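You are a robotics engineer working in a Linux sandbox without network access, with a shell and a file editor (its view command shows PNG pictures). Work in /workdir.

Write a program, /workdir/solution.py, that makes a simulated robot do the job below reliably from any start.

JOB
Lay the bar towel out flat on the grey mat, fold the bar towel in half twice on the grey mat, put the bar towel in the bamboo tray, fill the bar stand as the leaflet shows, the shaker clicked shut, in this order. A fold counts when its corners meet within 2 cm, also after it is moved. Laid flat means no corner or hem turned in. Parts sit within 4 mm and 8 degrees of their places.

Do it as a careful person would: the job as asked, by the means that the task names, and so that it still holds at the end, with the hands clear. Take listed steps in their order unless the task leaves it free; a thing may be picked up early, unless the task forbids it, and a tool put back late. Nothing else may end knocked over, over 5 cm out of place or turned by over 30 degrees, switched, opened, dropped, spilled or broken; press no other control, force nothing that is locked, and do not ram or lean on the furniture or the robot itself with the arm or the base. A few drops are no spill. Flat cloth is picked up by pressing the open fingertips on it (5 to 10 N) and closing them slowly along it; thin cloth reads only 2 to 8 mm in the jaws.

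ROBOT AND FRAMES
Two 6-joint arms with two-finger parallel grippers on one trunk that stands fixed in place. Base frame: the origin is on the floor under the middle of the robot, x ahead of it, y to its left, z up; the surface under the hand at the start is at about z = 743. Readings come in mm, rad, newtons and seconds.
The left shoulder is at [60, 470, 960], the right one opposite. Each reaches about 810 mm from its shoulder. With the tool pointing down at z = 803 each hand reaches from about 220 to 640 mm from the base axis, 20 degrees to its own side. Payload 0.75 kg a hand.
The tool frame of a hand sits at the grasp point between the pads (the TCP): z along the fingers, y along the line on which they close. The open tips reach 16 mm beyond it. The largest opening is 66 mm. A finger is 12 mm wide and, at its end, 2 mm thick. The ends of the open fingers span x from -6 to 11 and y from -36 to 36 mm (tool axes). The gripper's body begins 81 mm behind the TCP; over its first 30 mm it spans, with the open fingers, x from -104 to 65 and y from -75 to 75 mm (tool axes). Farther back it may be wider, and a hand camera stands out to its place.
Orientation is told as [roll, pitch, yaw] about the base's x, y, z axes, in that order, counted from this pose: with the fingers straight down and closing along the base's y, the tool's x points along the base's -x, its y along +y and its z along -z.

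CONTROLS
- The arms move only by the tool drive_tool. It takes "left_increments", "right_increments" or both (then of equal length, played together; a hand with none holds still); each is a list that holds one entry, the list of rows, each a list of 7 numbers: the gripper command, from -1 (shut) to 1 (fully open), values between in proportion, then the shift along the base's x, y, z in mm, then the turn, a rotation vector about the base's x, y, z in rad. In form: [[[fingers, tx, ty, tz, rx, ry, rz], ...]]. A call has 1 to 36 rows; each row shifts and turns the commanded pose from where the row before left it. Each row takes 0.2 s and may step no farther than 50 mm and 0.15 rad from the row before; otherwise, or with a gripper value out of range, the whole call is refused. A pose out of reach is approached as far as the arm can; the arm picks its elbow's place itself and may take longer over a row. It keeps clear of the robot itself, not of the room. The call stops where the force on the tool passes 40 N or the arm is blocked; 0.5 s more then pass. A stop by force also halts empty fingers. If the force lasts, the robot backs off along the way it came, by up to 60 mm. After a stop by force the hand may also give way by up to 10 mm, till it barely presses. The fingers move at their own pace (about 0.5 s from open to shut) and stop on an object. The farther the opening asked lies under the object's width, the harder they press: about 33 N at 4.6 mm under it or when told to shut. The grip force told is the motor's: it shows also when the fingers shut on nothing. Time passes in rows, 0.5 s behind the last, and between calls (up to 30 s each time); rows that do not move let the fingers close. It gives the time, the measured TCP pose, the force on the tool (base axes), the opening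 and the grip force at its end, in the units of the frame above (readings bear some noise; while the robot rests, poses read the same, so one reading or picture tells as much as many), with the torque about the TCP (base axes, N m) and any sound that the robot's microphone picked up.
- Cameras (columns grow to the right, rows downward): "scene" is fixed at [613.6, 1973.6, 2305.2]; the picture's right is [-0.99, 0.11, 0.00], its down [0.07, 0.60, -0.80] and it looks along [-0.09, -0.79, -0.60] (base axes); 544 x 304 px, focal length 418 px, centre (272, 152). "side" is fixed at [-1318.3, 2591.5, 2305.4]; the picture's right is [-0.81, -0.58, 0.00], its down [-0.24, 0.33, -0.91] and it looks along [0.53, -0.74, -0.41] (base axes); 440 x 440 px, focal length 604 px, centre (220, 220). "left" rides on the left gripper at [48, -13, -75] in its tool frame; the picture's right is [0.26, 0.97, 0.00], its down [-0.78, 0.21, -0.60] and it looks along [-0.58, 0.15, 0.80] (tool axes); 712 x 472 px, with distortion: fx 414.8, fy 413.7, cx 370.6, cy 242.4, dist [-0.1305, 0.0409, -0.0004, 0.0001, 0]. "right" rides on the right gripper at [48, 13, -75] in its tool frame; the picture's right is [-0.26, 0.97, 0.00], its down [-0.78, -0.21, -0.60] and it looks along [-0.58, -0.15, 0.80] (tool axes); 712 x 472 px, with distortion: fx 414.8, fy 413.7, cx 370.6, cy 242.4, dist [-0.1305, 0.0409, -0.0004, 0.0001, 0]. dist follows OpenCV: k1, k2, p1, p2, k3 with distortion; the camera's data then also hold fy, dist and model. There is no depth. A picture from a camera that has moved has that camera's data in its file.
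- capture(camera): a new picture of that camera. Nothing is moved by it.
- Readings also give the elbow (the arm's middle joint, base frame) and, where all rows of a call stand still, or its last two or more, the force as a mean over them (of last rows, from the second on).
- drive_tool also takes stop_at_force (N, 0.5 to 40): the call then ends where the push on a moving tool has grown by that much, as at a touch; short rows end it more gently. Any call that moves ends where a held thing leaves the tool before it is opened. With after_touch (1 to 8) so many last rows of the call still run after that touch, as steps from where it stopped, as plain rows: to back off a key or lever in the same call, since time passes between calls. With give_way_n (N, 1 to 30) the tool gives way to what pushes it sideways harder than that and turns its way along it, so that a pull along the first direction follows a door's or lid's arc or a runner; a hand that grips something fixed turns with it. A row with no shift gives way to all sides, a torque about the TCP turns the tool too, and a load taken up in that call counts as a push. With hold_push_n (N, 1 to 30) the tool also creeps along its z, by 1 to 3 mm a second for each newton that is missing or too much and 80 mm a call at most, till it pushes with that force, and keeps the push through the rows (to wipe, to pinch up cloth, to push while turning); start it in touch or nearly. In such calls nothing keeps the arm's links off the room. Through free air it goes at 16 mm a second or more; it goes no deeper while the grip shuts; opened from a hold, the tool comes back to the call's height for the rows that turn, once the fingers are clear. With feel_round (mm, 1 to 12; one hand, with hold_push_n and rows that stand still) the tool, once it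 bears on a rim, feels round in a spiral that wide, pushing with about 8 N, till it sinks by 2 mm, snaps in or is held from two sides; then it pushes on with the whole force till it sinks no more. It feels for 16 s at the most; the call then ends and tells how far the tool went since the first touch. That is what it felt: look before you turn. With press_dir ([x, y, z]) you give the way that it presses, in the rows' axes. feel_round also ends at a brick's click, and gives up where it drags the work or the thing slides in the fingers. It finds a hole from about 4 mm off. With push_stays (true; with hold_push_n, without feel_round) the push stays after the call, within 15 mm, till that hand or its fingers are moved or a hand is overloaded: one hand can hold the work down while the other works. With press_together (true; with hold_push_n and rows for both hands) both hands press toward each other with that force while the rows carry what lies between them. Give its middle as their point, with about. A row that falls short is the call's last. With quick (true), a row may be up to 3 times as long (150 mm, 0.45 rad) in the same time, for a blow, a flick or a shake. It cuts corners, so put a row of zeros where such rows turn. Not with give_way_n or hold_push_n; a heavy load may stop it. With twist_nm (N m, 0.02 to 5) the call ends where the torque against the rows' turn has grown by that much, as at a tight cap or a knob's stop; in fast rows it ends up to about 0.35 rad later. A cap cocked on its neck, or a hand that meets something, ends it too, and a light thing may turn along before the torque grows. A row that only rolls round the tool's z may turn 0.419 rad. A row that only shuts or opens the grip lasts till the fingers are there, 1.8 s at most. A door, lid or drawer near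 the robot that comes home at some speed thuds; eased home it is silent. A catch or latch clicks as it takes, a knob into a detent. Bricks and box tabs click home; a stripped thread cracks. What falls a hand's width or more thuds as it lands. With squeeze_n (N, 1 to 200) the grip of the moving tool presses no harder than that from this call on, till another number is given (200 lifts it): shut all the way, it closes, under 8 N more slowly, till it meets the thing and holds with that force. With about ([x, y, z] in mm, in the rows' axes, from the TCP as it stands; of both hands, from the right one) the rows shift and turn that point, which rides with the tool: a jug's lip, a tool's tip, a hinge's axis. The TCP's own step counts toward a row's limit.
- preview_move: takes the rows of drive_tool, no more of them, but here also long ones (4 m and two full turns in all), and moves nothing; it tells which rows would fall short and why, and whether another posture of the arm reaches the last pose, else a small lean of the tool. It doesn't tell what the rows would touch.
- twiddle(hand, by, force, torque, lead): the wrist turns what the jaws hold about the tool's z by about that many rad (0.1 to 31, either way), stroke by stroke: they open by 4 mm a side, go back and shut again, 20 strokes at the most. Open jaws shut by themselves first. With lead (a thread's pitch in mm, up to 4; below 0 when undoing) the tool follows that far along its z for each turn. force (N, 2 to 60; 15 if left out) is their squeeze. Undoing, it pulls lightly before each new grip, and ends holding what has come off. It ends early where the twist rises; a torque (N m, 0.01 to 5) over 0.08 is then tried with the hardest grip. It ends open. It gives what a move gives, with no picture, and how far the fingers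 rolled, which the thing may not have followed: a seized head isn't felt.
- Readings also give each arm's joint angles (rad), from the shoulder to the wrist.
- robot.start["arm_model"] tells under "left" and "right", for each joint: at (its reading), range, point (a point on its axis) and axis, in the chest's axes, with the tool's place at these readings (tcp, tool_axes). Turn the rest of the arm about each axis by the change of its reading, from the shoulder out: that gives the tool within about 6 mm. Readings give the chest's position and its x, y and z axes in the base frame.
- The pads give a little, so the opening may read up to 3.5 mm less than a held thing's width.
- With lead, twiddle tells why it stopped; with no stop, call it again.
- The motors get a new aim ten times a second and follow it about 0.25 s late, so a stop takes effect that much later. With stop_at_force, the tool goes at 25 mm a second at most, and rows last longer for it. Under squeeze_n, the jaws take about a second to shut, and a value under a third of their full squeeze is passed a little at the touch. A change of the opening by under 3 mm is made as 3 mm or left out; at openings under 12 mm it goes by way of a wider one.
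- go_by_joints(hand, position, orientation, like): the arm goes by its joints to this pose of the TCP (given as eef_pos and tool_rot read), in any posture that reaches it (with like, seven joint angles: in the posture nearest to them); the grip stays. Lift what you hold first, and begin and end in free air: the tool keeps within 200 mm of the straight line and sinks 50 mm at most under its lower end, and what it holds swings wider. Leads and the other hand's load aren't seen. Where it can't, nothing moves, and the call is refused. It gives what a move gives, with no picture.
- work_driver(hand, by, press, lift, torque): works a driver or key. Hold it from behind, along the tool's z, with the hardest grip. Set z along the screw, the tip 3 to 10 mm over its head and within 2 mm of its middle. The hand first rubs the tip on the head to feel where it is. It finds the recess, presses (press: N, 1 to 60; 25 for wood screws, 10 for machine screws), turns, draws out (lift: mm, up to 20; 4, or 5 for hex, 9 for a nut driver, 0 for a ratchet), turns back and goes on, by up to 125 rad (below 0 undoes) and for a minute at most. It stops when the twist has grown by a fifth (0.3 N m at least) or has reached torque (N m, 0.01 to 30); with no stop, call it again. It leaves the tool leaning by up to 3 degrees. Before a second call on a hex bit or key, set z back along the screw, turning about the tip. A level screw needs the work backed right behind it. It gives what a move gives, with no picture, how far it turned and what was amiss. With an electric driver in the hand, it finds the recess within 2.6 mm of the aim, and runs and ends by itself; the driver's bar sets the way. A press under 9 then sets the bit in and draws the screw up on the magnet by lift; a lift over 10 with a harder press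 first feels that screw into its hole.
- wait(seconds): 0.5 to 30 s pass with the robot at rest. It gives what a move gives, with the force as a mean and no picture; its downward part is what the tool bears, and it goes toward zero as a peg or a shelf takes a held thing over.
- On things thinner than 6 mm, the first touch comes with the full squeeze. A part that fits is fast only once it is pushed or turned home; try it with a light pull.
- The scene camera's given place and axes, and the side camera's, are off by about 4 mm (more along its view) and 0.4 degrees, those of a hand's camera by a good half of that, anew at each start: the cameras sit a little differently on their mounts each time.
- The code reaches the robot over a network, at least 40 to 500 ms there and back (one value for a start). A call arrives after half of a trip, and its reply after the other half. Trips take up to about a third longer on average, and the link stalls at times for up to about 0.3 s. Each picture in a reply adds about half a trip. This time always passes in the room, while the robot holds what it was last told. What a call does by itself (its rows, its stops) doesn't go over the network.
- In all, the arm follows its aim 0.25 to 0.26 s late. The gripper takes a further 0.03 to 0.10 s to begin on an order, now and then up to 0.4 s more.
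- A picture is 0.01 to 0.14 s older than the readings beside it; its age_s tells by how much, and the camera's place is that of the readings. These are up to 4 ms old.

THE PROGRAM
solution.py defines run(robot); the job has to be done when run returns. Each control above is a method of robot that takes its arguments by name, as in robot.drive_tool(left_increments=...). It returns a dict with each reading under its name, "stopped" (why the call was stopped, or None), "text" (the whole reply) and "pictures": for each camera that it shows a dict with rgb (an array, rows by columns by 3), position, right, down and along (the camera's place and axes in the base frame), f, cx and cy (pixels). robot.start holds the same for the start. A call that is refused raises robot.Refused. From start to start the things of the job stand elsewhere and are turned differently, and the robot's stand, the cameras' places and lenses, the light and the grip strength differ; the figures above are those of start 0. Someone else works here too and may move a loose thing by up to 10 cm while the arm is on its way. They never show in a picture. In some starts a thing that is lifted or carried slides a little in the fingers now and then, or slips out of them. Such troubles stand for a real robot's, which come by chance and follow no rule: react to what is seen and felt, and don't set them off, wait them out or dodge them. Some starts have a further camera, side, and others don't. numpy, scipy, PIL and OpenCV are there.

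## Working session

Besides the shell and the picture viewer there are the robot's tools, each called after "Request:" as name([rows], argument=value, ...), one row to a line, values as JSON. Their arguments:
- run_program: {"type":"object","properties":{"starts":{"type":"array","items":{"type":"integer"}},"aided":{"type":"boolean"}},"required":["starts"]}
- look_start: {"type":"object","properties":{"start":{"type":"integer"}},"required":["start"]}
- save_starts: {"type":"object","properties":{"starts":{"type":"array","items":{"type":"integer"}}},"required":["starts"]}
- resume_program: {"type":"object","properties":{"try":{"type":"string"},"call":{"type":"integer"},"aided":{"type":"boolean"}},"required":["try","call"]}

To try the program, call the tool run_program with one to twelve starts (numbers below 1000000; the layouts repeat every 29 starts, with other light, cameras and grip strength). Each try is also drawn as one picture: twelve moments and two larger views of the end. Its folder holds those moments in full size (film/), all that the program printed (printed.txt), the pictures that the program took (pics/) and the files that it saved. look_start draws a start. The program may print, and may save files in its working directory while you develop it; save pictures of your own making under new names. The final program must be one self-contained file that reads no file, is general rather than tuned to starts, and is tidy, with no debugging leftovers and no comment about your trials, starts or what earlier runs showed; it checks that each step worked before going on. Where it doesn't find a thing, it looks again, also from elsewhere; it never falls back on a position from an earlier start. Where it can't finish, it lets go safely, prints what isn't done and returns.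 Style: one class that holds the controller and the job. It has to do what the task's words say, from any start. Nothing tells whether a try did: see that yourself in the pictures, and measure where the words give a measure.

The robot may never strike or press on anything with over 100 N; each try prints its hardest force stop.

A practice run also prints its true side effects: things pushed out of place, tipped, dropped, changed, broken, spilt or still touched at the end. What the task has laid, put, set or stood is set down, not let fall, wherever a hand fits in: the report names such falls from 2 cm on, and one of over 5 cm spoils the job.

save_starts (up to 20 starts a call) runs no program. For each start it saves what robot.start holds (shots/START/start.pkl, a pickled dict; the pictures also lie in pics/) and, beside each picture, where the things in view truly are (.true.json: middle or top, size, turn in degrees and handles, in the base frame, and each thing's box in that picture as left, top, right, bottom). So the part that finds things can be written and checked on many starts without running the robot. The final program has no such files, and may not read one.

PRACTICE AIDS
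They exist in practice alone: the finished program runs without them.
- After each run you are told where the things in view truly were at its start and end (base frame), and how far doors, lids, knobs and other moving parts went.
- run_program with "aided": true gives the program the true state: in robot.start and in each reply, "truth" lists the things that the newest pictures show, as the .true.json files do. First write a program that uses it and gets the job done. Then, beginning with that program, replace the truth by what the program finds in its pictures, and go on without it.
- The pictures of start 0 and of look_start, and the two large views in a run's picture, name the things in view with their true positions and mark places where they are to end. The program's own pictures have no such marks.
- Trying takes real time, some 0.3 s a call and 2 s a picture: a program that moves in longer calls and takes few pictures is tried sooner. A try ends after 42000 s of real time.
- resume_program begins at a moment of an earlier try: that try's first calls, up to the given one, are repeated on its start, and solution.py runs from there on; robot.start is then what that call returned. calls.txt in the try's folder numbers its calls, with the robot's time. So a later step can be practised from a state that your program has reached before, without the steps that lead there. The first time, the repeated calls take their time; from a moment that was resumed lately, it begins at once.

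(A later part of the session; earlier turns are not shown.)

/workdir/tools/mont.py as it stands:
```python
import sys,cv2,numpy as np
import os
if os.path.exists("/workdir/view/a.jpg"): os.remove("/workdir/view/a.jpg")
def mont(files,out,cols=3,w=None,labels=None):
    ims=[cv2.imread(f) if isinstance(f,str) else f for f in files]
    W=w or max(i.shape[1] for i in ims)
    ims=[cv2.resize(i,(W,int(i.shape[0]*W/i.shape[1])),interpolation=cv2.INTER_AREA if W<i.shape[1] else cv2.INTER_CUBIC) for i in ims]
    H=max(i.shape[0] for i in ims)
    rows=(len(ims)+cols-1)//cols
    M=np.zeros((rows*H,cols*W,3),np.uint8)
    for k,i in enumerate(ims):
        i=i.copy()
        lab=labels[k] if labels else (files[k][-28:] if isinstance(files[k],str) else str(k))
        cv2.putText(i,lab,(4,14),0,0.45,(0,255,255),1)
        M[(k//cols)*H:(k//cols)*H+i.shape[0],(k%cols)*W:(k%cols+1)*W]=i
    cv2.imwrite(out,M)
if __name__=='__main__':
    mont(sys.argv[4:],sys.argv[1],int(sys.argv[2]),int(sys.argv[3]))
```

```bash
cd /workdir && cat src/30_cloth_vision.py src/90_main.py; cat tools/pu.py tools/seq.py tools/ev.py
```

```text
    # ------------------------------------------------------------------ seeing the towel

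    def look_at(self, hand, target, heading, distance=450.0):
        """A picture of a place, as steeply from above as the arm allows, between its open fingers."""
        for lean in np.arange(-0.1, 0.95, 0.1):
            pose = self.viewing_pose(hand, target, attitude(heading, lean), distance)
            if self.reach(hand, pose) is not None:
                break
        self.opening[hand] = FULL_OPENING
        self.swing({hand: pose})
        return self.look(hand)

    def see_towel(self, view):
        """Add to a view what it shows of the towel on the table: its patch of the chart and its outline's corners."""
        seen = view["seen"] = chart(view, ~self.finger_shadow[view["hand"]], CLOTH_Z) > 0.99
        view["tint"] = np.minimum(chart(view, magenta(view["rgb"]), CLOTH_Z), 0.5)
        least = np.interp(chart(view, view["rgb"][..., 1], CLOTH_Z), [140, 210], [0.33, 0.2])
        purple = grow(grow((view["tint"] > least) & seen, -1), 1)
        towel = view["towel"] = ndimage.binary_fill_holes(largest_patch(grow(grow(purple, 9), -9)))
        view.update(middle=None, corners=[])
        if towel.sum() > 1500:
            view["middle"] = chart_points(np.argwhere(towel), CLOTH_Z).mean(0)
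            view["outline"] = outline(towel, CLOTH_Z)
            view["free"] = on_chart(grow(seen, -4), view["outline"]) > 0.5
            view["corners"] = list(self.outline_corners(view))
        return view

    @staticmethod
    def outline_corners(view):
        """The towel's own corners, lying flat, score high: square, straight, with a stripe along one side."""
        points = view["outline"]
        ahead, behind = np.roll(points, -22, 0) - points, np.roll(points, 22, 0) - points
        angles = (bearing(behind.T) - bearing(ahead.T)) % (2 * np.pi)
        sharpest = (angles < 2.4) & (angles == ndimage.minimum_filter1d(angles, 31, mode="wrap"))
        for i in np.flatnonzero(sharpest & ndimage.minimum_filter1d(view["free"], 41, mode="wrap")):
            lines = [fit_line(points[(i + way * np.arange(5, 35)) % len(points)]) for way in (1, -1)]
            middles, sides, scatter = map(np.array, zip(*lines))
            point = meet(middles, sides)[0]
            point = point if norm(point - points[i]) < 6 else points[i]
            steps = np.arange(4.0, 38.0)[:, None]
            patch = on_chart(view["tint"], point + steps[:, None] * sides[0] + steps * sides[1])
            likeness, long, margin = max(
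                (correlation(turned, -np.exp(-((steps.T - margin - off) / 4.5) ** 2) + 0 * steps), long, margin)
                for long, turned in enumerate((patch, patch.T)) for margin in STRIPE_MARGINS for off in (-1, 0, 1))
            yield {"point": point, "inward": turn(angles[i] / 2 * UP) @ unit(ahead[i]), "long": sides[long],
                   "short": sides[1 - long], "margin": margin,
                   "like": likeness, "cos": sides[0] @ sides[1], "scatter": scatter,  #DBG
                   "score": likeness - abs(sides[0] @ sides[1]) / 2 - scatter.max() / 6}

    @staticmethod
    def open_length(view, corner):
        """How far from a corner, along its hems, the stripes show that the towel lies flat and uncovered."""
        for length in range(40, 100, 5):
            depth = np.arange(5.0, length - 5)
            points = corner["point"] + np.outer(depth, corner["short"]) + np.outer(length - depth, corner["long"])
            off = (depth - corner["margin"] + 25 + np.arange(-3, 4)[:, None] * length / 80) % STRIPE_PITCH - 25
            if max(correlation(on_chart(view["tint"], points), -np.exp(-(row / 4.5) ** 2)) for row in off) < 0.6:
                break
        return length

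    @staticmethod
    def stripe_direction(view, around, radius):
        """The way that the towel's stripes mostly run near a point."""
        cells = np.argwhere(grow(view["towel"], -5))
        cells = tuple(cells[norm(chart_points(cells, around[2]) - around) < radius].T)
        slope = [ndimage.gaussian_filter(view["tint"], 2, order)[cells] for order in ((1, 0), (0, 1))]
        return compass(np.angle(((slope[0] + 1j * slope[1]) ** 2).sum()) / 2 + np.pi / 2)

    def find_towel(self):
        """A view that has the towel in its middle, wherever on the table it lies."""
        for x, y, heading in ((-30, -120, 1.3), (160, -360, 0.1), (0, 100, 1.3), (-40, -400, -0.3), (220, -100, 0.7),
                              (200, -560, -0.3)):
            view = self.see_towel(self.look_at("right", self.mat + [x, y, 0], heading))
            if view["middle"] is not None:
                beside = view["middle"][1] < self.mat[1] - 270
                heading = self.outward("right", view["middle"]) if beside else 1.3
                view = self.see_towel(self.look_at("right", view["middle"], heading))
            if view["middle"] is not None:
                return view
        raise Trouble("the towel is not to be seen")

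    def measure_towel(self, views):
        """How the towel lies, seen from opposite sides: its rectangle, and how far each corner falls short."""
        one, other = views
        covered = (one["towel"] | ~one["seen"]) & (other["towel"] | ~other["seen"]) & (one["towel"] | other["towel"])
        if covered.sum() < 3000:
            return None
        points = chart_points(np.argwhere(covered), CLOTH_Z)
        middle, axes, size = rectangle(points)
        blunt = size.sum() / 2 - ((points - middle) @ axes @ [[1, 1, -1, -1], [1, -1, 1, -1], [0, 0, 0, 0]]).max(0)
        self.say('RECT', size.round(), blunt.max().round()); self.tw()  #DBG
        return {"points": points, "middle": middle, "axes": axes, "size": size, "blunt": blunt, "views": views,
                "corner": middle + axes[:, :2] @ size / 2}

    @staticmethod
    def stripe_end(view, towel):
        """How far inside the far corner of a folded towel's left end the outer stripe of its top layer breaks off."""
        corner = towel["points"][(towel["points"] @ towel["axes"] @ [0.6, 1, 0]).argmax()]
        points = corner + np.dstack(np.mgrid[-48:22, -92:23]) @ towel["axes"].T[:2]
        tint, inside = on_chart(view["tint"], points), grow(on_chart(view["towel"], points) > 0.5, -2)
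        white = ndimage.gaussian_filter1d(np.clip(1 - tint / max(np.percentile(tint, 80), 0.1), 0, 1) * inside, 2, 0)
        track = [white[:, 3].argmax()] * 6
        for column in white.T[6:]:
            low = max(track[-5] - 2, 0)
            if column[low:low + 5].max() < 0.7 * white[track[-5], len(track) - 5]:
                break
            track.append(low + column[low:low + 5].argmax())
        return 50 - track[-5], 92 - len(track)

    def check_fold(self, towel, size, within, margin):
        """Pass on a folded towel whose outline and top layer leave no room for corners that lie apart."""
        if towel is None or (np.abs(towel["size"] - size) > within).any() or towel["blunt"].max() > 20:
            raise Trouble("the corners of the folded towel do not meet")
        offset = np.mean([self.stripe_end(view, towel) for view in towel["views"]], axis=0) - [margin, 0]
        self.say('short', offset.round().astype(int).tolist())  #DBG
        if norm(offset) > 15:
            raise Trouble("the top layer of the folded towel lies askew")
        return towel

    def check_folds(self, towel):
        return self.check_fold(towel, TOWEL_HALF - [2, 3], 12, self.margins[-1])

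    def inspect_corner(self, hand, place):
        """Look closely at the corner of the towel's outline that lies near a place."""
        corners = self.see_towel(self.look_at(hand, place - [0, SIDE[hand] * 10, 0], -SIDE[hand] * 1.2, 260))["corners"]
        return max((corner for corner in corners if norm(corner["point"] - place) < 70),
                   key=lambda corner: 30 * corner["score"] - norm(corner["point"] - place),
                   default={"point": place, "score": -1.0, "margin": 0.0})

    def inspect_hems(self, towel):
        """The corners of the laid towel's near (-1) and far (1) hem, by hand."""
        points = towel["points"]
        return {way: {hand: self.inspect_corner(hand, points[(points @ towel["axes"] @ [way, SIDE[hand], 0]).argmax()])
                      for hand in HANDS} for way in (-1, 1)}

    @staticmethod
    def stripe_margins(hems):
        """How far the outer stripes lie from the near (-1) and the far (1) hem."""
        vote = sum(way * max(corner["score"], 0) * (corner["margin"] - np.mean(STRIPE_MARGINS))
                   for way, hem in hems.items() for corner in hem.values())
        return dict(zip((-1, 1) if vote > 0 else (1, -1), STRIPE_MARGINS))

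    def lies_flat(self, towel, hems, within):
        """Whether the hems and all four corners lie where those of the whole towel belong, square on the mat.

        The near right corner will end on top of the folded towel, where nothing holds a crease down.
        """
        points = np.array([corner["point"] for hem in hems.values() for corner in hem.values()])
        offsets = np.abs((points - points.mean(0)) @ towel["axes"])[:, :2] - TOWEL_HALF
        flaws = np.r_[offsets.ravel(), (towel["size"] - 2 * TOWEL_HALF) * [1.5, 1], 0.6 * towel["blunt"]]
        self.say('flat?', [round(100 * c['score']) for h in hems.values() for c in h.values()], np.abs(offsets).max().round())  #DBG
        on_mat = (np.abs(points - self.mat)[:, :2] < MAT_HALF + 10).all()
        return on_mat and np.abs(flaws).max() < within and hems[-1]["right"]["score"] > FLAT_CORNER - 0.18

    def find_edge(self, hand, corner, along, inward, inset):
        """Look closely for the point on a straight side of the towel at some distance from a corner."""
        view = self.see_towel(self.look_at(hand, corner + inset / 2 * along, -SIDE[hand] * 1.25, 280))
        if view["middle"] is not None:
            points = on_level(view, project(view, view["outline"][view["free"]]), CLOTH_Z + 1) - corner
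            run, depth = (points[norm(points) < 150] @ np.c_[along, inward]).T
            end = run[depth < 70].min(initial=np.inf)
            side = depth[(np.abs(run - end - max(inset, 24)) < 12) & (depth < 70)]
            if len(side) > 5:
                return corner + (end + inset) * along + np.median(side) * inward
        raise Trouble("the towel's edge is not where it should be")

    def survey_mat(self):
        """Look at the mat from both sides. Tells how the towel lies."""
        goals = {}
        for hand in HANDS:
            for back in range(0, 160, 8):
                position = self.mat + [-75, SIDE[hand] * (320 + back), 370 - back / 3]
                goals[hand] = position, attitude(-SIDE[hand] * np.pi / 2)
                if self.reach(hand, goals[hand]) is not None:
                    break
        self.opening = dict.fromkeys(HANDS, FULL_OPENING)
        self.swing(goals)
        return self.measure_towel([self.see_towel(self.look(hand)) for hand in HANDS])

    def survey_strip(self, begin, length):
        """Look at the strip's left part, which begins near a point. Tells the pose of its far left corner."""
        middle = at_height(begin + [0, length / 2, 0], CLOTH_Z)
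        view = self.see_towel(self.look_at("left", middle, -1.45, 220 + 0.6 * length))
        view["towel"][:, :int(begin[1] - CHART_ORIGIN[1])] = False
        self.swing({"left": self.resting_pose("left")})
        strip = self.measure_towel([view, view])
        self.check_fold(strip, [TOWEL_HALF[0] - 2, length], [12, 45], self.margins[1])
        return strip["corner"], strip["axes"]

    def see_tray(self, view):
        """The best match in a view for the tray's rim, a thin bright line on wood: its strength, middle and yaw."""
        light = cv2.GaussianBlur(np.log(chart(view, view["rgb"][..., 1], TRAY_RIM_Z) + 15), (0, 0), 1.2)
        wood = (view["rgb"][..., 0] > 1.2 * view["rgb"][..., 2]) & ~self.finger_shadow[view["hand"]]
        layers = np.dstack([light, chart(view, wood, TRAY_RIM_Z)])[::2, ::2]
        half = np.round((TRAY_HALF + 3) / 2).astype(int)
        matches = []
        for degrees in np.arange(-90, 90, 1.5):
            warp = cv2.getRotationMatrix2D((175, 125), -degrees, 1) + [[0, 0, 25], [0, 0, 75]]
            light, wood = np.moveaxis(cv2.warpAffine(layers, warp, (400, 400)), 2, 0)
            sides = []
            for axis in (0, 1):
                ridge = light - np.maximum(np.roll(light, 3, axis), np.roll(light, -3, axis))
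                line = ndimage.uniform_filter1d(np.clip(ridge / 0.1, 0, 1) * wood, 2 * half[1 - axis] - 12, 1 - axis)
                sides += [np.roll(line, way * half[axis], axis) for way in (1, -1)]
            match = np.sort(sides, axis=0)[:3].mean(0)
            row, column = np.unravel_index(match.argmax(), match.shape)
            cell = 2 * cv2.invertAffineTransform(warp) @ [column, row, 1]
            matches.append((match.max(), chart_points(cell[None, ::-1], TRAY_Z)[0], np.radians(degrees)))
        return max(matches, key=lambda match: match[0])

    def find_tray(self):
        """Note the pose of the tray's floor, with y along its long sides."""
        for x, y, heading in ((-60, -400, -0.5), (-60, -400, 0.6), (60, -420, 0.0), (-40, -520, -0.3), (0, -280, 0.6)):
            view = self.look_at("right", self.mat + [x, y, 0], heading, 480)
            strength, middle, yaw = self.see_tray(view)
            self.say('tray', strength, middle, yaw)  #DBG
            if strength > 0.3:
                self.tray = middle, turn(yaw * UP)
                return
        raise Trouble("the bamboo tray is not to be seen")

    def survey_tray(self):
        """Look into the tray from both sides. Tells how the towel lies."""
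        return self.measure_towel([self.see_towel(self.look_at("right", self.tray[0], heading, 330))
                                   for heading in (-1.5, 1.5)])

    # ------------------------------------------------------------------ the job

    def clear_hands(self):
        """Open both hands and bring them to rest, well above everything."""
        self.set_fingers(HANDS, FULL_OPENING, 3)
        with suppress(Trouble):
            self.clear_hand()
            self.swing({hand: self.resting_pose(hand) for hand in HANDS})

    def work(self):
        """Do the steps in their order. If one cannot be finished, stop there and tell what is left."""
        undone = {"the towel is not folded and in the tray": self.put_towel_away,
                  "the bar stand is not filled": self.fill_stand}
        try:
            self.calibrate()
            self.survey_bar()
            self.find_tray()
            for message, step in list(undone.items()):
                step()
                del undone[message]
        except (Trouble, self.robot.Refused) as trouble:
            print(f"Not done: {', and '.join(undone)}, because {trouble}.")
        self.clear_hands()


def run(robot):
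    Bartender(robot).work()
# pu.py cols width run_S:n[,n..] : pictures of an unaided run (pics numbering)
import sys,glob,cv2; sys.path[:0]=['/workdir/tools']
from mont import mont
ims=[];L=[]
for a in sys.argv[3:]:
    r,ns=a.split(':'); r=r.replace('_','_start')
    for n in ns.split(','):
        for f in glob.glob(f'/workdir/runs/{r}/pics/{int(n):03d}_*.png'):
            ims.append(cv2.imread(f)[::-1,::-1].copy()); L.append(f.split('start')[1][:-4])
mont(ims,'/workdir/view/a.jpg',int(sys.argv[1]),int(sys.argv[2]),L)
# seq.py RUN_S [a b]: pictures of an unaided run with call numbers and times
import glob,os,sys
d='/workdir/runs/'+sys.argv[1].replace('_','_start')
L=[l.split() for l in open(d+'/calls.txt')]
P=sorted((int(os.path.basename(p).split('_')[0]),os.path.basename(p).split('_')[1][0].upper()) for p in glob.glob(d+'/pics/*.png') if '/000_' not in p)
C=[int(l[0]) for l in L if l[3]=='capture']
m={p[0]:c for p,c in zip(P,C)}; inv=dict(zip(C,P))
if len(sys.argv)>2:
    print(' '.join(f"{i}:{float(L[i-1][1])-float(L[i-2][1]):.1f}"+(f"[{inv[i][0]}{inv[i][1]}]" if i in inv else '') for i in range(m[int(sys.argv[2])],m[int(sys.argv[3])]+1)))
else:
    print(' '.join(f"{p[0]}{p[1]}"+(f"({float(L[c-1][1]):.0f}s)" if k%6==0 else '') for k,(p,c) in enumerate(zip(P,C)) if p[0]>64))
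# ev.py RUN: per unaided try: spread tries, flat-view picture, bar surveys, hovers per grip
import glob,os,sys,json,numpy as np
for d in sorted(glob.glob(f'/workdir/runs/{sys.argv[1]}_start*')):
    P=sorted((int(os.path.basename(p).split('_')[0]),os.path.basename(p).split('_')[1][0].upper(),json.load(open(p))) for p in glob.glob(d+'/pics/*.json') if '/000_' not in p and 'true' not in p)
    P=[p for p in P if p[0]>65 or p[0]>62 and p[1]=='L']
    key=lambda p:np.r_[p[2]['position'],300*np.array(p[2]['along'])]
    sv=[p[0] for p in P if p[1]=='L' and np.abs(key(p)-key(P[0])).max()<12]
    mats=[a[0] for a,b in zip(P,P[1:]) if a[1]=='L' and b[1]=='R' and b[0]==a[0]+1]
    hov=[a[0] for a,b in zip(P,P[1:]) if a[1]=='R' and b[1]=='L' and b[0]==a[0]+1]
    g=[];n=0
    for p in P:
        if p[0] in hov: n+=1
        elif p[0]-1 not in hov and n: g.append(n); n=0
    print(d.split('start')[1],'mat views',len(mats)-2,'flat',mats[-2],'surveys',sv[1:5],'hovers',g)
```

```bash
cd /workdir && python3 tools/seq.py 140_327 | cut -c1-700; echo; python3 tools/seq.py 140_348 | tr ' ' '\n' | awk -F'[LR]' '$1>940 && $1<1060' | tr '\n' ' '
```

```text
66L 69L 71L 73L 76R(91s) 79L 80R 82R 85R 102L 111L(148s) 112R 114R 116R 123L 124R 127R(170s) 129R 145L 148L 163R 165R 179L(272s) 180R 182L 184R 186L 189R 217L(350s) 222L 229L 230R 234R 236R 246R(403s) 257R 259R 261R 264L 267L 269L(447s) 271L 273L 275L 290R 291L 310L(506s) 312L 314L 330L 332L 334L 336L(539s) 339L 341L 356R 357L 372L 374L(597s) 390R 391L 417L 419L 434R 435L(678s) 451R 452L 464R 465L 480R 481L(714s) 494R 495L 505R 506L 521R 522L(745s) 530R 531L 542R 543L 559R 560L(783s) 573L 575L 577L 579L 581L 583L(828s) 598R 599L 611R 612L 630L 632L(884s) 634L 636L 639L 641L 643L 658R(932s) 659L 667R 668L 686L 688L 690L(964s) 692L 694L 709R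 710L 730L 732L(1018s)

948L 949R(1733s) 951L 953R 955L 957R 959L 967R(1755s) 980L 981R 983L 985R 987L 989R(1793s) 1016L 1020L 1027L 1028R 1031R 1033R(1894s) 1044R 1046R 1048R 1051L 1053L 1055L(1938s) 1057L 1059L 
```

```bash
cd /workdir && python3 tools/pu.py 4 480 140_327:180,182,184,186,189,217,222,229,230,246,259,261 && cp view/a.jpg view/b.jpg && python3 tools/pu.py 4 480 140_348:981,983,985,987,989,1016,1020,1027,1028,1033,1046,1048
```

```text
(no output)
```

View /workdir/view/b.jpg

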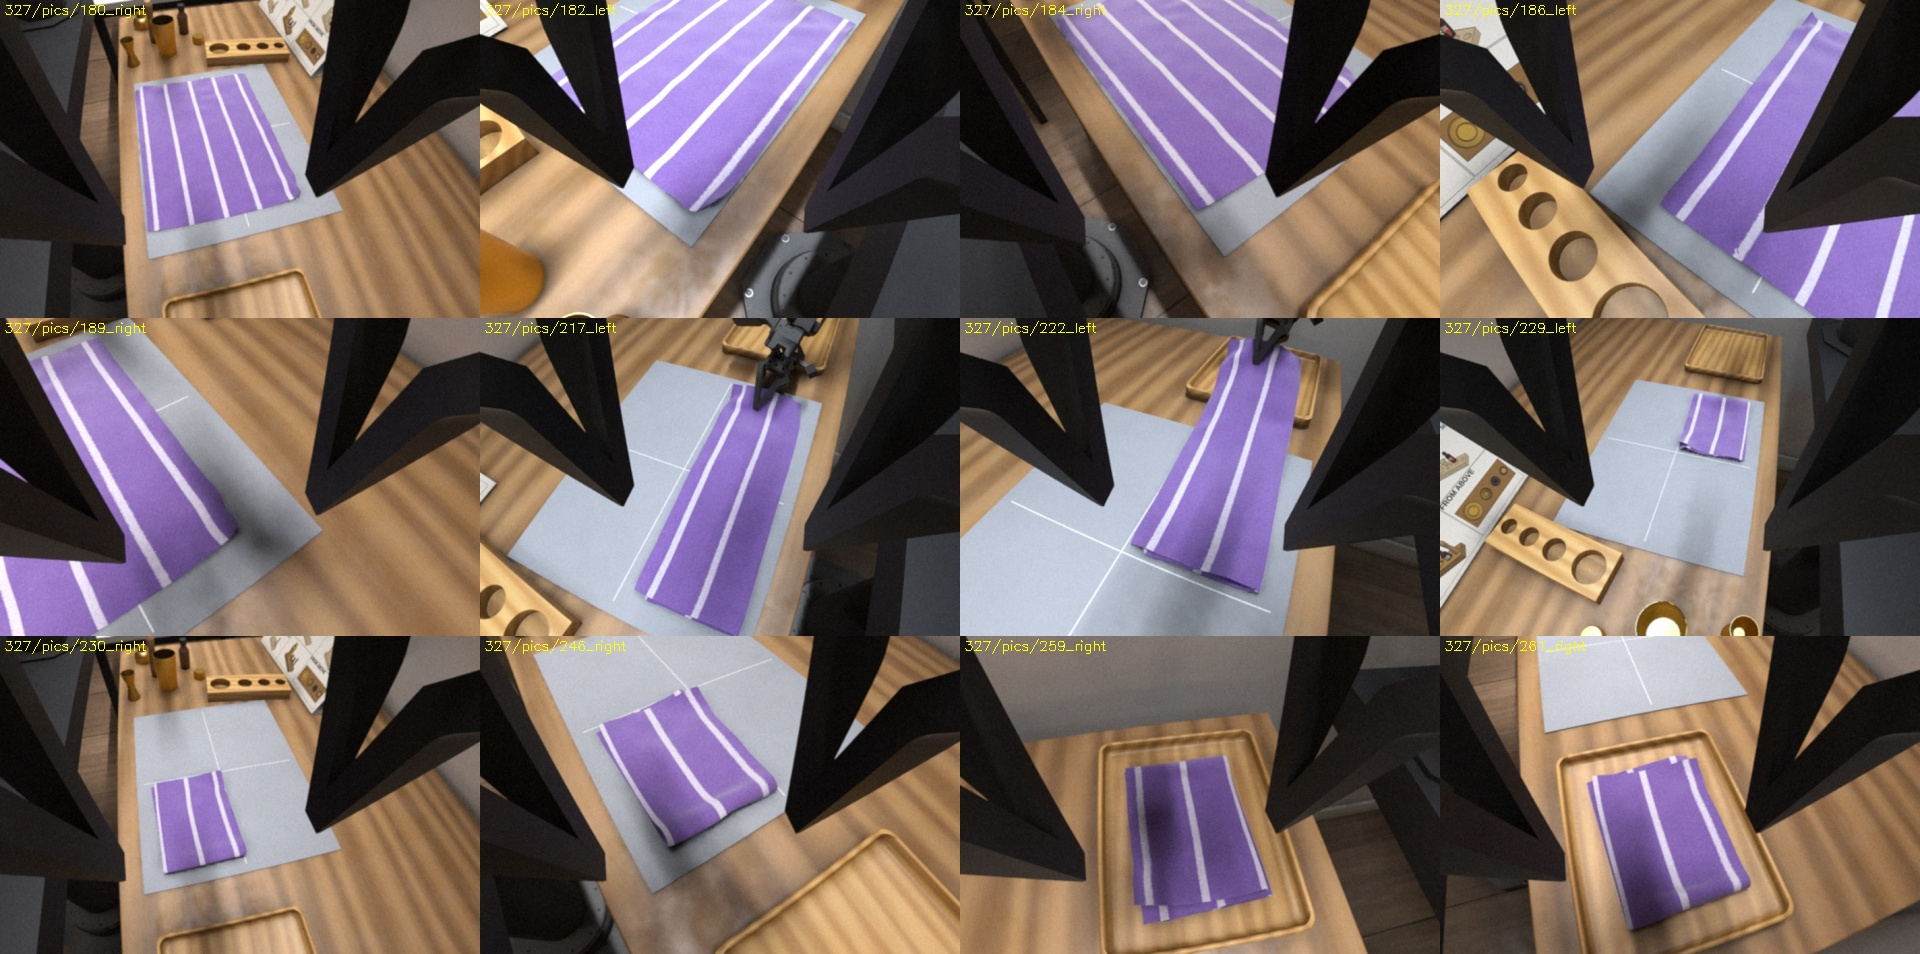

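View /workdir/view/a.jpg

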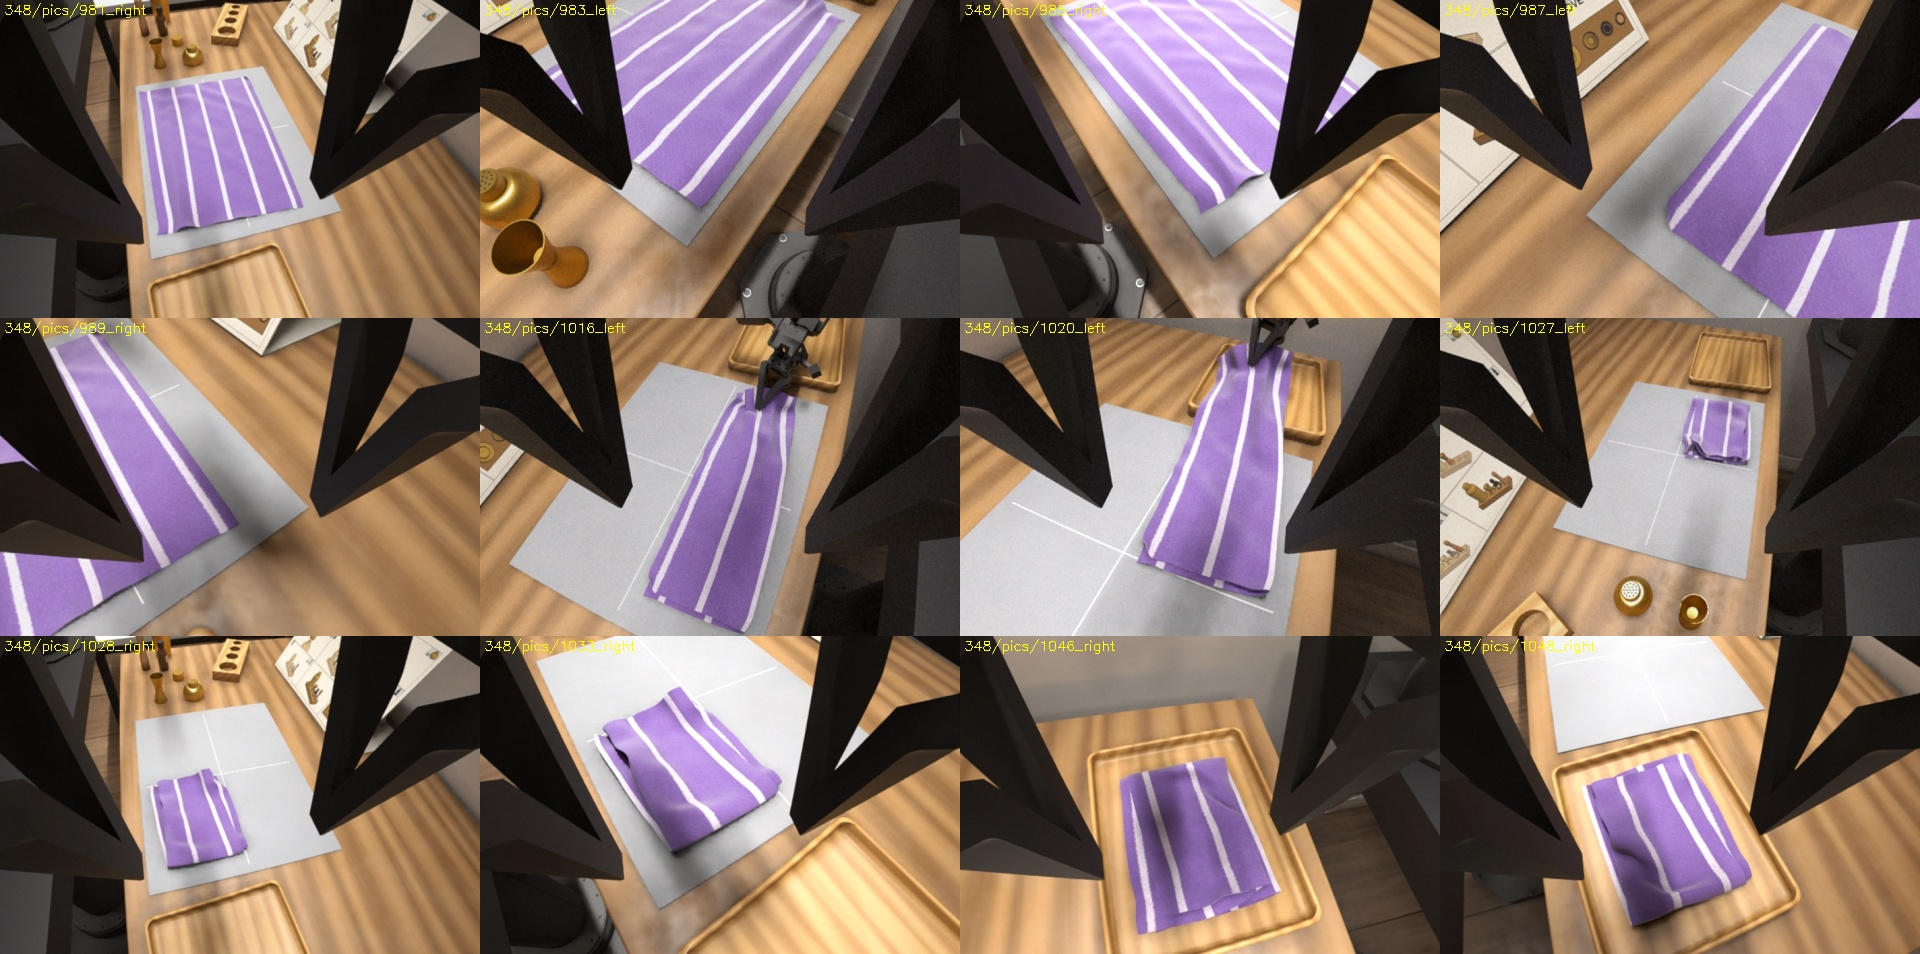

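```bash
cd /workdir && cat tools/replay.py; cat tools/build.py; cat dev/full.py; ls runs/140_start327 runs/127_start52 | head -40; du -sh runs; df -h . | tail -1; nproc
```

```text
# replay.py FILE RUN_startS.. : run a built solution against a recorded dev run; reports the first differing call
import os; os.environ['OMP_NUM_THREADS']='1'; os.environ['OPENBLAS_NUM_THREADS']='1'
import sys,pickle,glob,json,cv2,numpy as np,importlib.util
cv2.setNumThreads(1)
sp=importlib.util.spec_from_file_location('sol',sys.argv[1]); sol=importlib.util.module_from_spec(sp); sp.loader.exec_module(sol)
class Stop(BaseException): pass
def pic(f): return dict({k:np.array(v) if isinstance(v,list) else v for k,v in json.load(open(f[:-4]+'.json')).items()},rgb=cv2.imread(f)[...,::-1].copy())
class R:
    class Refused(Exception): pass
    def __init__(s,d):
        f=open(d+'/calls.pkl','rb'); s.C=[]
        while True:
            try: s.C.append(pickle.load(f))
            except EOFError: break
        s.P=[p for p in sorted(glob.glob(d+'/pics/*.png'),key=lambda p:int(os.path.basename(p).split('_')[0])) if '/000_' not in p]
        s.P=list(zip(sorted(int(f[:4]) for f in os.listdir(d+'/v')),s.P))
        s.start=dict(s.C.pop(0)[3],pictures={h:pic(f'{d}/pics/000_{h}.png') for h in('left','right')},text=''); s.worst=0; s.n=0
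    def capture(s,camera):
        n,p=s.P.pop(0)
        if camera not in p or s.C and n>s.C[0][0]: raise Stop(f'camera differs {p}')
        return {'pictures':{camera:pic(p)}}
    def drive_tool(s,**k):
        if not s.C: raise Stop('more calls than recorded')
        n,_,K,o=s.C.pop(0); s.P=[p for p in s.P if p[0]>n]
        if set(k)!=set(K) or any(np.shape(k[a])!=np.shape(K[a]) for a in k): raise Stop(f'call {n} differs in form')
        e=max(np.abs(np.array(k[a],float)-K[a]).max() for a in k); s.worst=max(s.worst,e)
        if e>0.3: raise Stop(f'call {n} differs by {e:.2f}')
        return dict(o,text='')
for d in sys.argv[2:]:
    r=R('/workdir/runs/'+d)
    try: sol.run(r); print(d,'same to the end; left',len(r.C),'worst',round(r.worst,4))
    except Stop as e: print(d,e,'worst',round(r.worst,4))
import glob,sys,re
s=''.join(open(f).read() for f in sorted(glob.glob('/workdir/src/*.py')))
s=s.replace('        #INIT\n','')
open('/workdir/dev/job.py','w').write(s)
if len(sys.argv)>1:
    s=re.sub(r'(?m)^.*#DBG\n','',s)
    s=re.sub(r'except Trouble as trouble:\n(?![^\n]*trouble)','except Trouble:\n',s)
    open(sys.argv[1],'w').write(s)
import sys; sys.path.insert(0,'/workdir/dev')
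from ex import *
import job
job.TOWEL_TRIES=2; job.SPREAD_TRIES=6
def main(b):
    b.calibrate(); b.say(b.survey_bar()); b.find_tray(); b.mark('cal')
    try: b.put_towel_away(); b.say('DONE')
    except Trouble as e: b.say('TOWEL FAILED',e)
    b.mark('bar'); b.fill_stand(); b.say('BAR DONE'); b.clear_hands()
run=go(main)
runs/127_start52:
calls.pkl
calls.txt
film
film.png
moves.txt
out.txt
pics
printed.txt
solution.py
state_111_laid.pkl
state_143_laid.pkl
state_154_flat.pkl
state_165_f1.pkl
state_193_f2.pkl
state_209_tray.pkl
state_215_bar.pkl
state_237_heldtin.pkl
state_274_helddome.pkl
state_306_heldcap.pkl
state_347_heldjigger.pkl
state_392_heldbottle.pkl
state_429_heldmuddler.pkl
state_458_end.pkl
state_64_cal.pkl
state_98_W.pkl
v

runs/140_start327:
calls.txt
film
film.png
pics
printed.txt
solution.py
19G	runs
/dev/vda        252G   22G   60G  27% /
2
```

```bash
cd /workdir && cat tools/layers.py tools/ov.py tools/mont.py; ls dev tools | tr '\n' ' '; sed -n 200,243p src/40_towel.py
```

```text
# layers.py GLOB.. : corners by layer (1 bottom..4 top) relative to layer 2, after fold 2 and in the tray
import sys,re,glob,numpy as np
A=[]
for d in sorted(sum((glob.glob('/workdir/runs/'+g) for g in sys.argv[1:]),[])):
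    L=open(d+'/out.txt').read().split('\n')
    def T(i):
        l=next(x for x in L[i:] if 'TRUE' in x); return np.array(eval(l[l.index('[['):l.index(']]')+2]),float)
    def S(i): return next((x.split('short')[1].replace(' ','') for x in L[i:i+8] if 'short [' in x),'[]')
    for i,l in enumerate(L):
        if 'TRUE' in l: tt=T(i)
        if 'MARK flat' in l: m=tt.mean(0); idx=[int(((tt-m)@[a,b,0]).argmax()) for a,b in((-1,1),(1,1),(1,-1),(-1,-1))]
        if 'MARK f1' in l: t=T(i)[idx]; sh=(t[1,1]-t[0,1],t[2,1]-t[3,1])
        if 'MARK f2' in l: t2=T(i)[idx]; s2=S(i)
        if 'pinch' in l: g=l.split(':')[-1].strip(' }')
        if 'MARK tray' in l:
            t3=T(i)[idx]; yaw=float(L[i+1].split()[-1]); c,s=np.cos(yaw),np.sin(yaw); r=(t3-t3[1])@[[c,-s,0],[s,c,0],[0,0,1]]; q=t2-t2[1]
            D=lambda t,k:np.linalg.norm(t[:,None,:k]-t[None,:,:k],axis=-1).max()
            f=lambda r:' '.join('%3d,%3d'%tuple(np.round(r[k,:2])) for k in(0,2,3))
            print('%-7s sh%3d%3d | %s d%2d %-7s| g%-4s %s z%2d d%2d/%2d %s'%(d[15:].replace('start',''),*sh,f(q),D(t2,2),s2,g,f(r),r[3,2],D(t3,2),D(t3,3),S(i)))
            A.append(np.r_[q[[0,2,3],:2].ravel(),r[[0,2,3],:2].ravel()])
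A=np.array(A); np.set_printoptions(precision=1,suppress=True,linewidth=200); print(np.median(A,0)); print(1.48*np.median(abs(A-np.median(A,0)),0))
# ov.py RUN : one-line-ish overview per start
import sys,re,glob,numpy as np
for d in sorted(glob.glob(f'/workdir/runs/{sys.argv[1]}_start*')):
    o=[];T=None
    for l in open(d+'/out.txt'):
        m=re.match(r'\[(\d+)\] +(.*)',l.rstrip())
        if not m:
            if 'Error' in l: o.append(l.strip())
            continue
        n,t=m[1],m[2]
        if t.startswith('TRUE'): T=np.array(eval(t[5:t.index(']]')+2])); op=t[t.index(']]')+2:].split()[0]
        D=lambda: int(np.linalg.norm(T[:,None,:2]-T[None,:,:2],axis=-1).max()) if T is not None else -1
        if t.startswith('any corner'): o.append(f'{n}:A{t.split()[3]}')
        elif t.startswith('end len'): o.append('t%d'%float(t.split()[2]))
        elif t.startswith('flap'): o.append('W'+t.split()[1])
        elif t.startswith('MARK laid'): o.append('L')
        elif t.startswith('MARK flat'): o.append(f'{n}:FLAT({op if T is not None else ""})')
        elif t.startswith('short'): o.append(f'{n}:d{D()}{t[6:].replace(" ","")}')
        elif t.startswith('Trouble'): o.append(f'{n}!'+' '.join(t.split(':')[1].replace('the ','').split()[-5:])+'!')
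        elif t.startswith(('DONE','TOWEL FAILED','BAR DONE')): o.append(t[:12]+'\n   ')
    print(d.split('start')[1],' '.join(o).strip())
import sys,cv2,numpy as np
import os
if os.path.exists("/workdir/view/a.jpg"): os.remove("/workdir/view/a.jpg")
def mont(files,out,cols=3,w=None,labels=None):
    ims=[cv2.imread(f) if isinstance(f,str) else f for f in files]
    W=w or max(i.shape[1] for i in ims)
    ims=[cv2.resize(i,(W,int(i.shape[0]*W/i.shape[1])),interpolation=cv2.INTER_AREA if W<i.shape[1] else cv2.INTER_CUBIC) for i in ims]
    H=max(i.shape[0] for i in ims)
    rows=(len(ims)+cols-1)//cols
    M=np.zeros((rows*H,cols*W,3),np.uint8)
    for k,i in enumerate(ims):
        i=i.copy()
        lab=labels[k] if labels else (files[k][-28:] if isinstance(files[k],str) else str(k))
        cv2.putText(i,lab,(4,14),0,0.45,(0,255,255),1)
        M[(k//cols)*H:(k//cols)*H+i.shape[0],(k%cols)*W:(k%cols+1)*W]=i
    cv2.imwrite(out,M)
if __name__=='__main__':
    mont(sys.argv[4:],sys.argv[1],int(sys.argv[2]),int(sys.argv[3]))
dev: __pycache__ again.py b0.py bar1.py bar2.py bar3.py bench.py dry.py dry322.py drybar.py dryfall.py drytowel.py ex.py flip.py fu.py full.py fv.py job.py lays.py pin1.py pin2.py rig.py shear.py tip.py top1.py top2.py topple.py towel.py tray1.py tray2.py twice.py v0.py variants.txt  tools: anyc.py anyc2.py bar.py beam.py beam2.py bsum.sh build.py capst.py ch.py chk.py cnt.py cp.py cset.py dryall.py ed.py ends.py ev.py f1.py f2.py f2b.py f2c.py fc.py fc3.py fc4.py flat.py flop.py heads.py heldv.py hov.py inh.py ins.py inset.py jig.py kinks.py lab.py lag.py last.sh lay.py layers.py lays.py lg.py lint.py log.sh mont.py moved.py nr.py ortho.py ov.py pics.py pin.py plan.py pleat.py pp.py pq.py pu.py rel.py replay.py seq.py show.sh sk.py sl.sh stack.py stack2.py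 strip.py strip2.py strip3.py sum.py tc.py tg.py tips.py tipv.py tm.py topc.py trm.py tw.py ways.py             return corner["score"] + norm(corner["point"] - origin) / scale + self.dice.uniform(0, 0.1)

        middle = {"point": view["middle"], "inward": -compass(self.outward(hand, view["middle"])), "score": 1}
        for corner in sorted(view["corners"], key=merit, reverse=True) + [middle]:
            run, aside, _ = ((view["outline"] - corner["point"]) @ turn(bearing(corner["point"] - origin) * UP)).T
            if self.folded or not fresh and np.ptp(aside[run > -15]) > 55:
                depth, opening = 46, 48
            else:
                depth, opening = 42 if fresh and corner["score"] < FLAT_CORNER else 30, FULL_OPENING
            point = corner["point"] + depth * corner["inward"]
            try:
                pose = self.touch_pose(hand, at_height(point, self.ground(point)), bearing(corner["inward"]), opening)
            except Trouble:
                continue
            self.say('any corner', corner.get('score'), depth, corner["point"] - self.mat)  #DBG
            self.pinch({hand: pose}, opening)
            self.check_hold([hand])
            self.folded = False
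            return True
        return False

    def pick_up_towel(self):
        """Take the towel in the right hand. If it lies too far to the left for that, the left hand fetches it."""
        view = self.find_towel()
        self.swing({"left": self.resting_pose("left")})
        if not self.take_any_corner("right", view):
            self.swing({"right": self.resting_pose("right")})
            if self.take_any_corner("left", view):
                self.trail("left")
            raise Trouble("the towel is out of the right hand's reach")

    def trail(self, hand, twist=0.0, farther=0.0):
        """Let the towel hang from one hand, clear of the bar parts, and draw it over the mat till it lies stretched."""
        x = self.towel_place()[0] - 35
        limit = min([125] + [foot[1] - np.sqrt(max((100 + 0.6 * PROFILES[name][-1, 0]) ** 2 - (foot[0] - x) ** 2, 0))
                             for name, foot in self.parts.items()])
        first, last = (-125, limit - 15) if hand == "left" else (limit, limit - 460)
        position = self.pose(hand)[0]
        rotation = attitude(SIDE[hand] * (twist - np.pi / 2))
        self.swing({hand: self.aloft(hand, [min(position[0], 540), position[1], 1130], rotation, 25)})
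        for point, step in (([x, first, 1200], 35), ([x, first + 0.72 * (last - first), 880], 30),
                            ([x, last - farther, 845 + farther], 25)):
            places = np.linspace(self.pose(hand)[0], point, 4)[1:]
            self.glide({hand: [self.aloft(hand, place, rotation, 25) for place in places]}, step)
```

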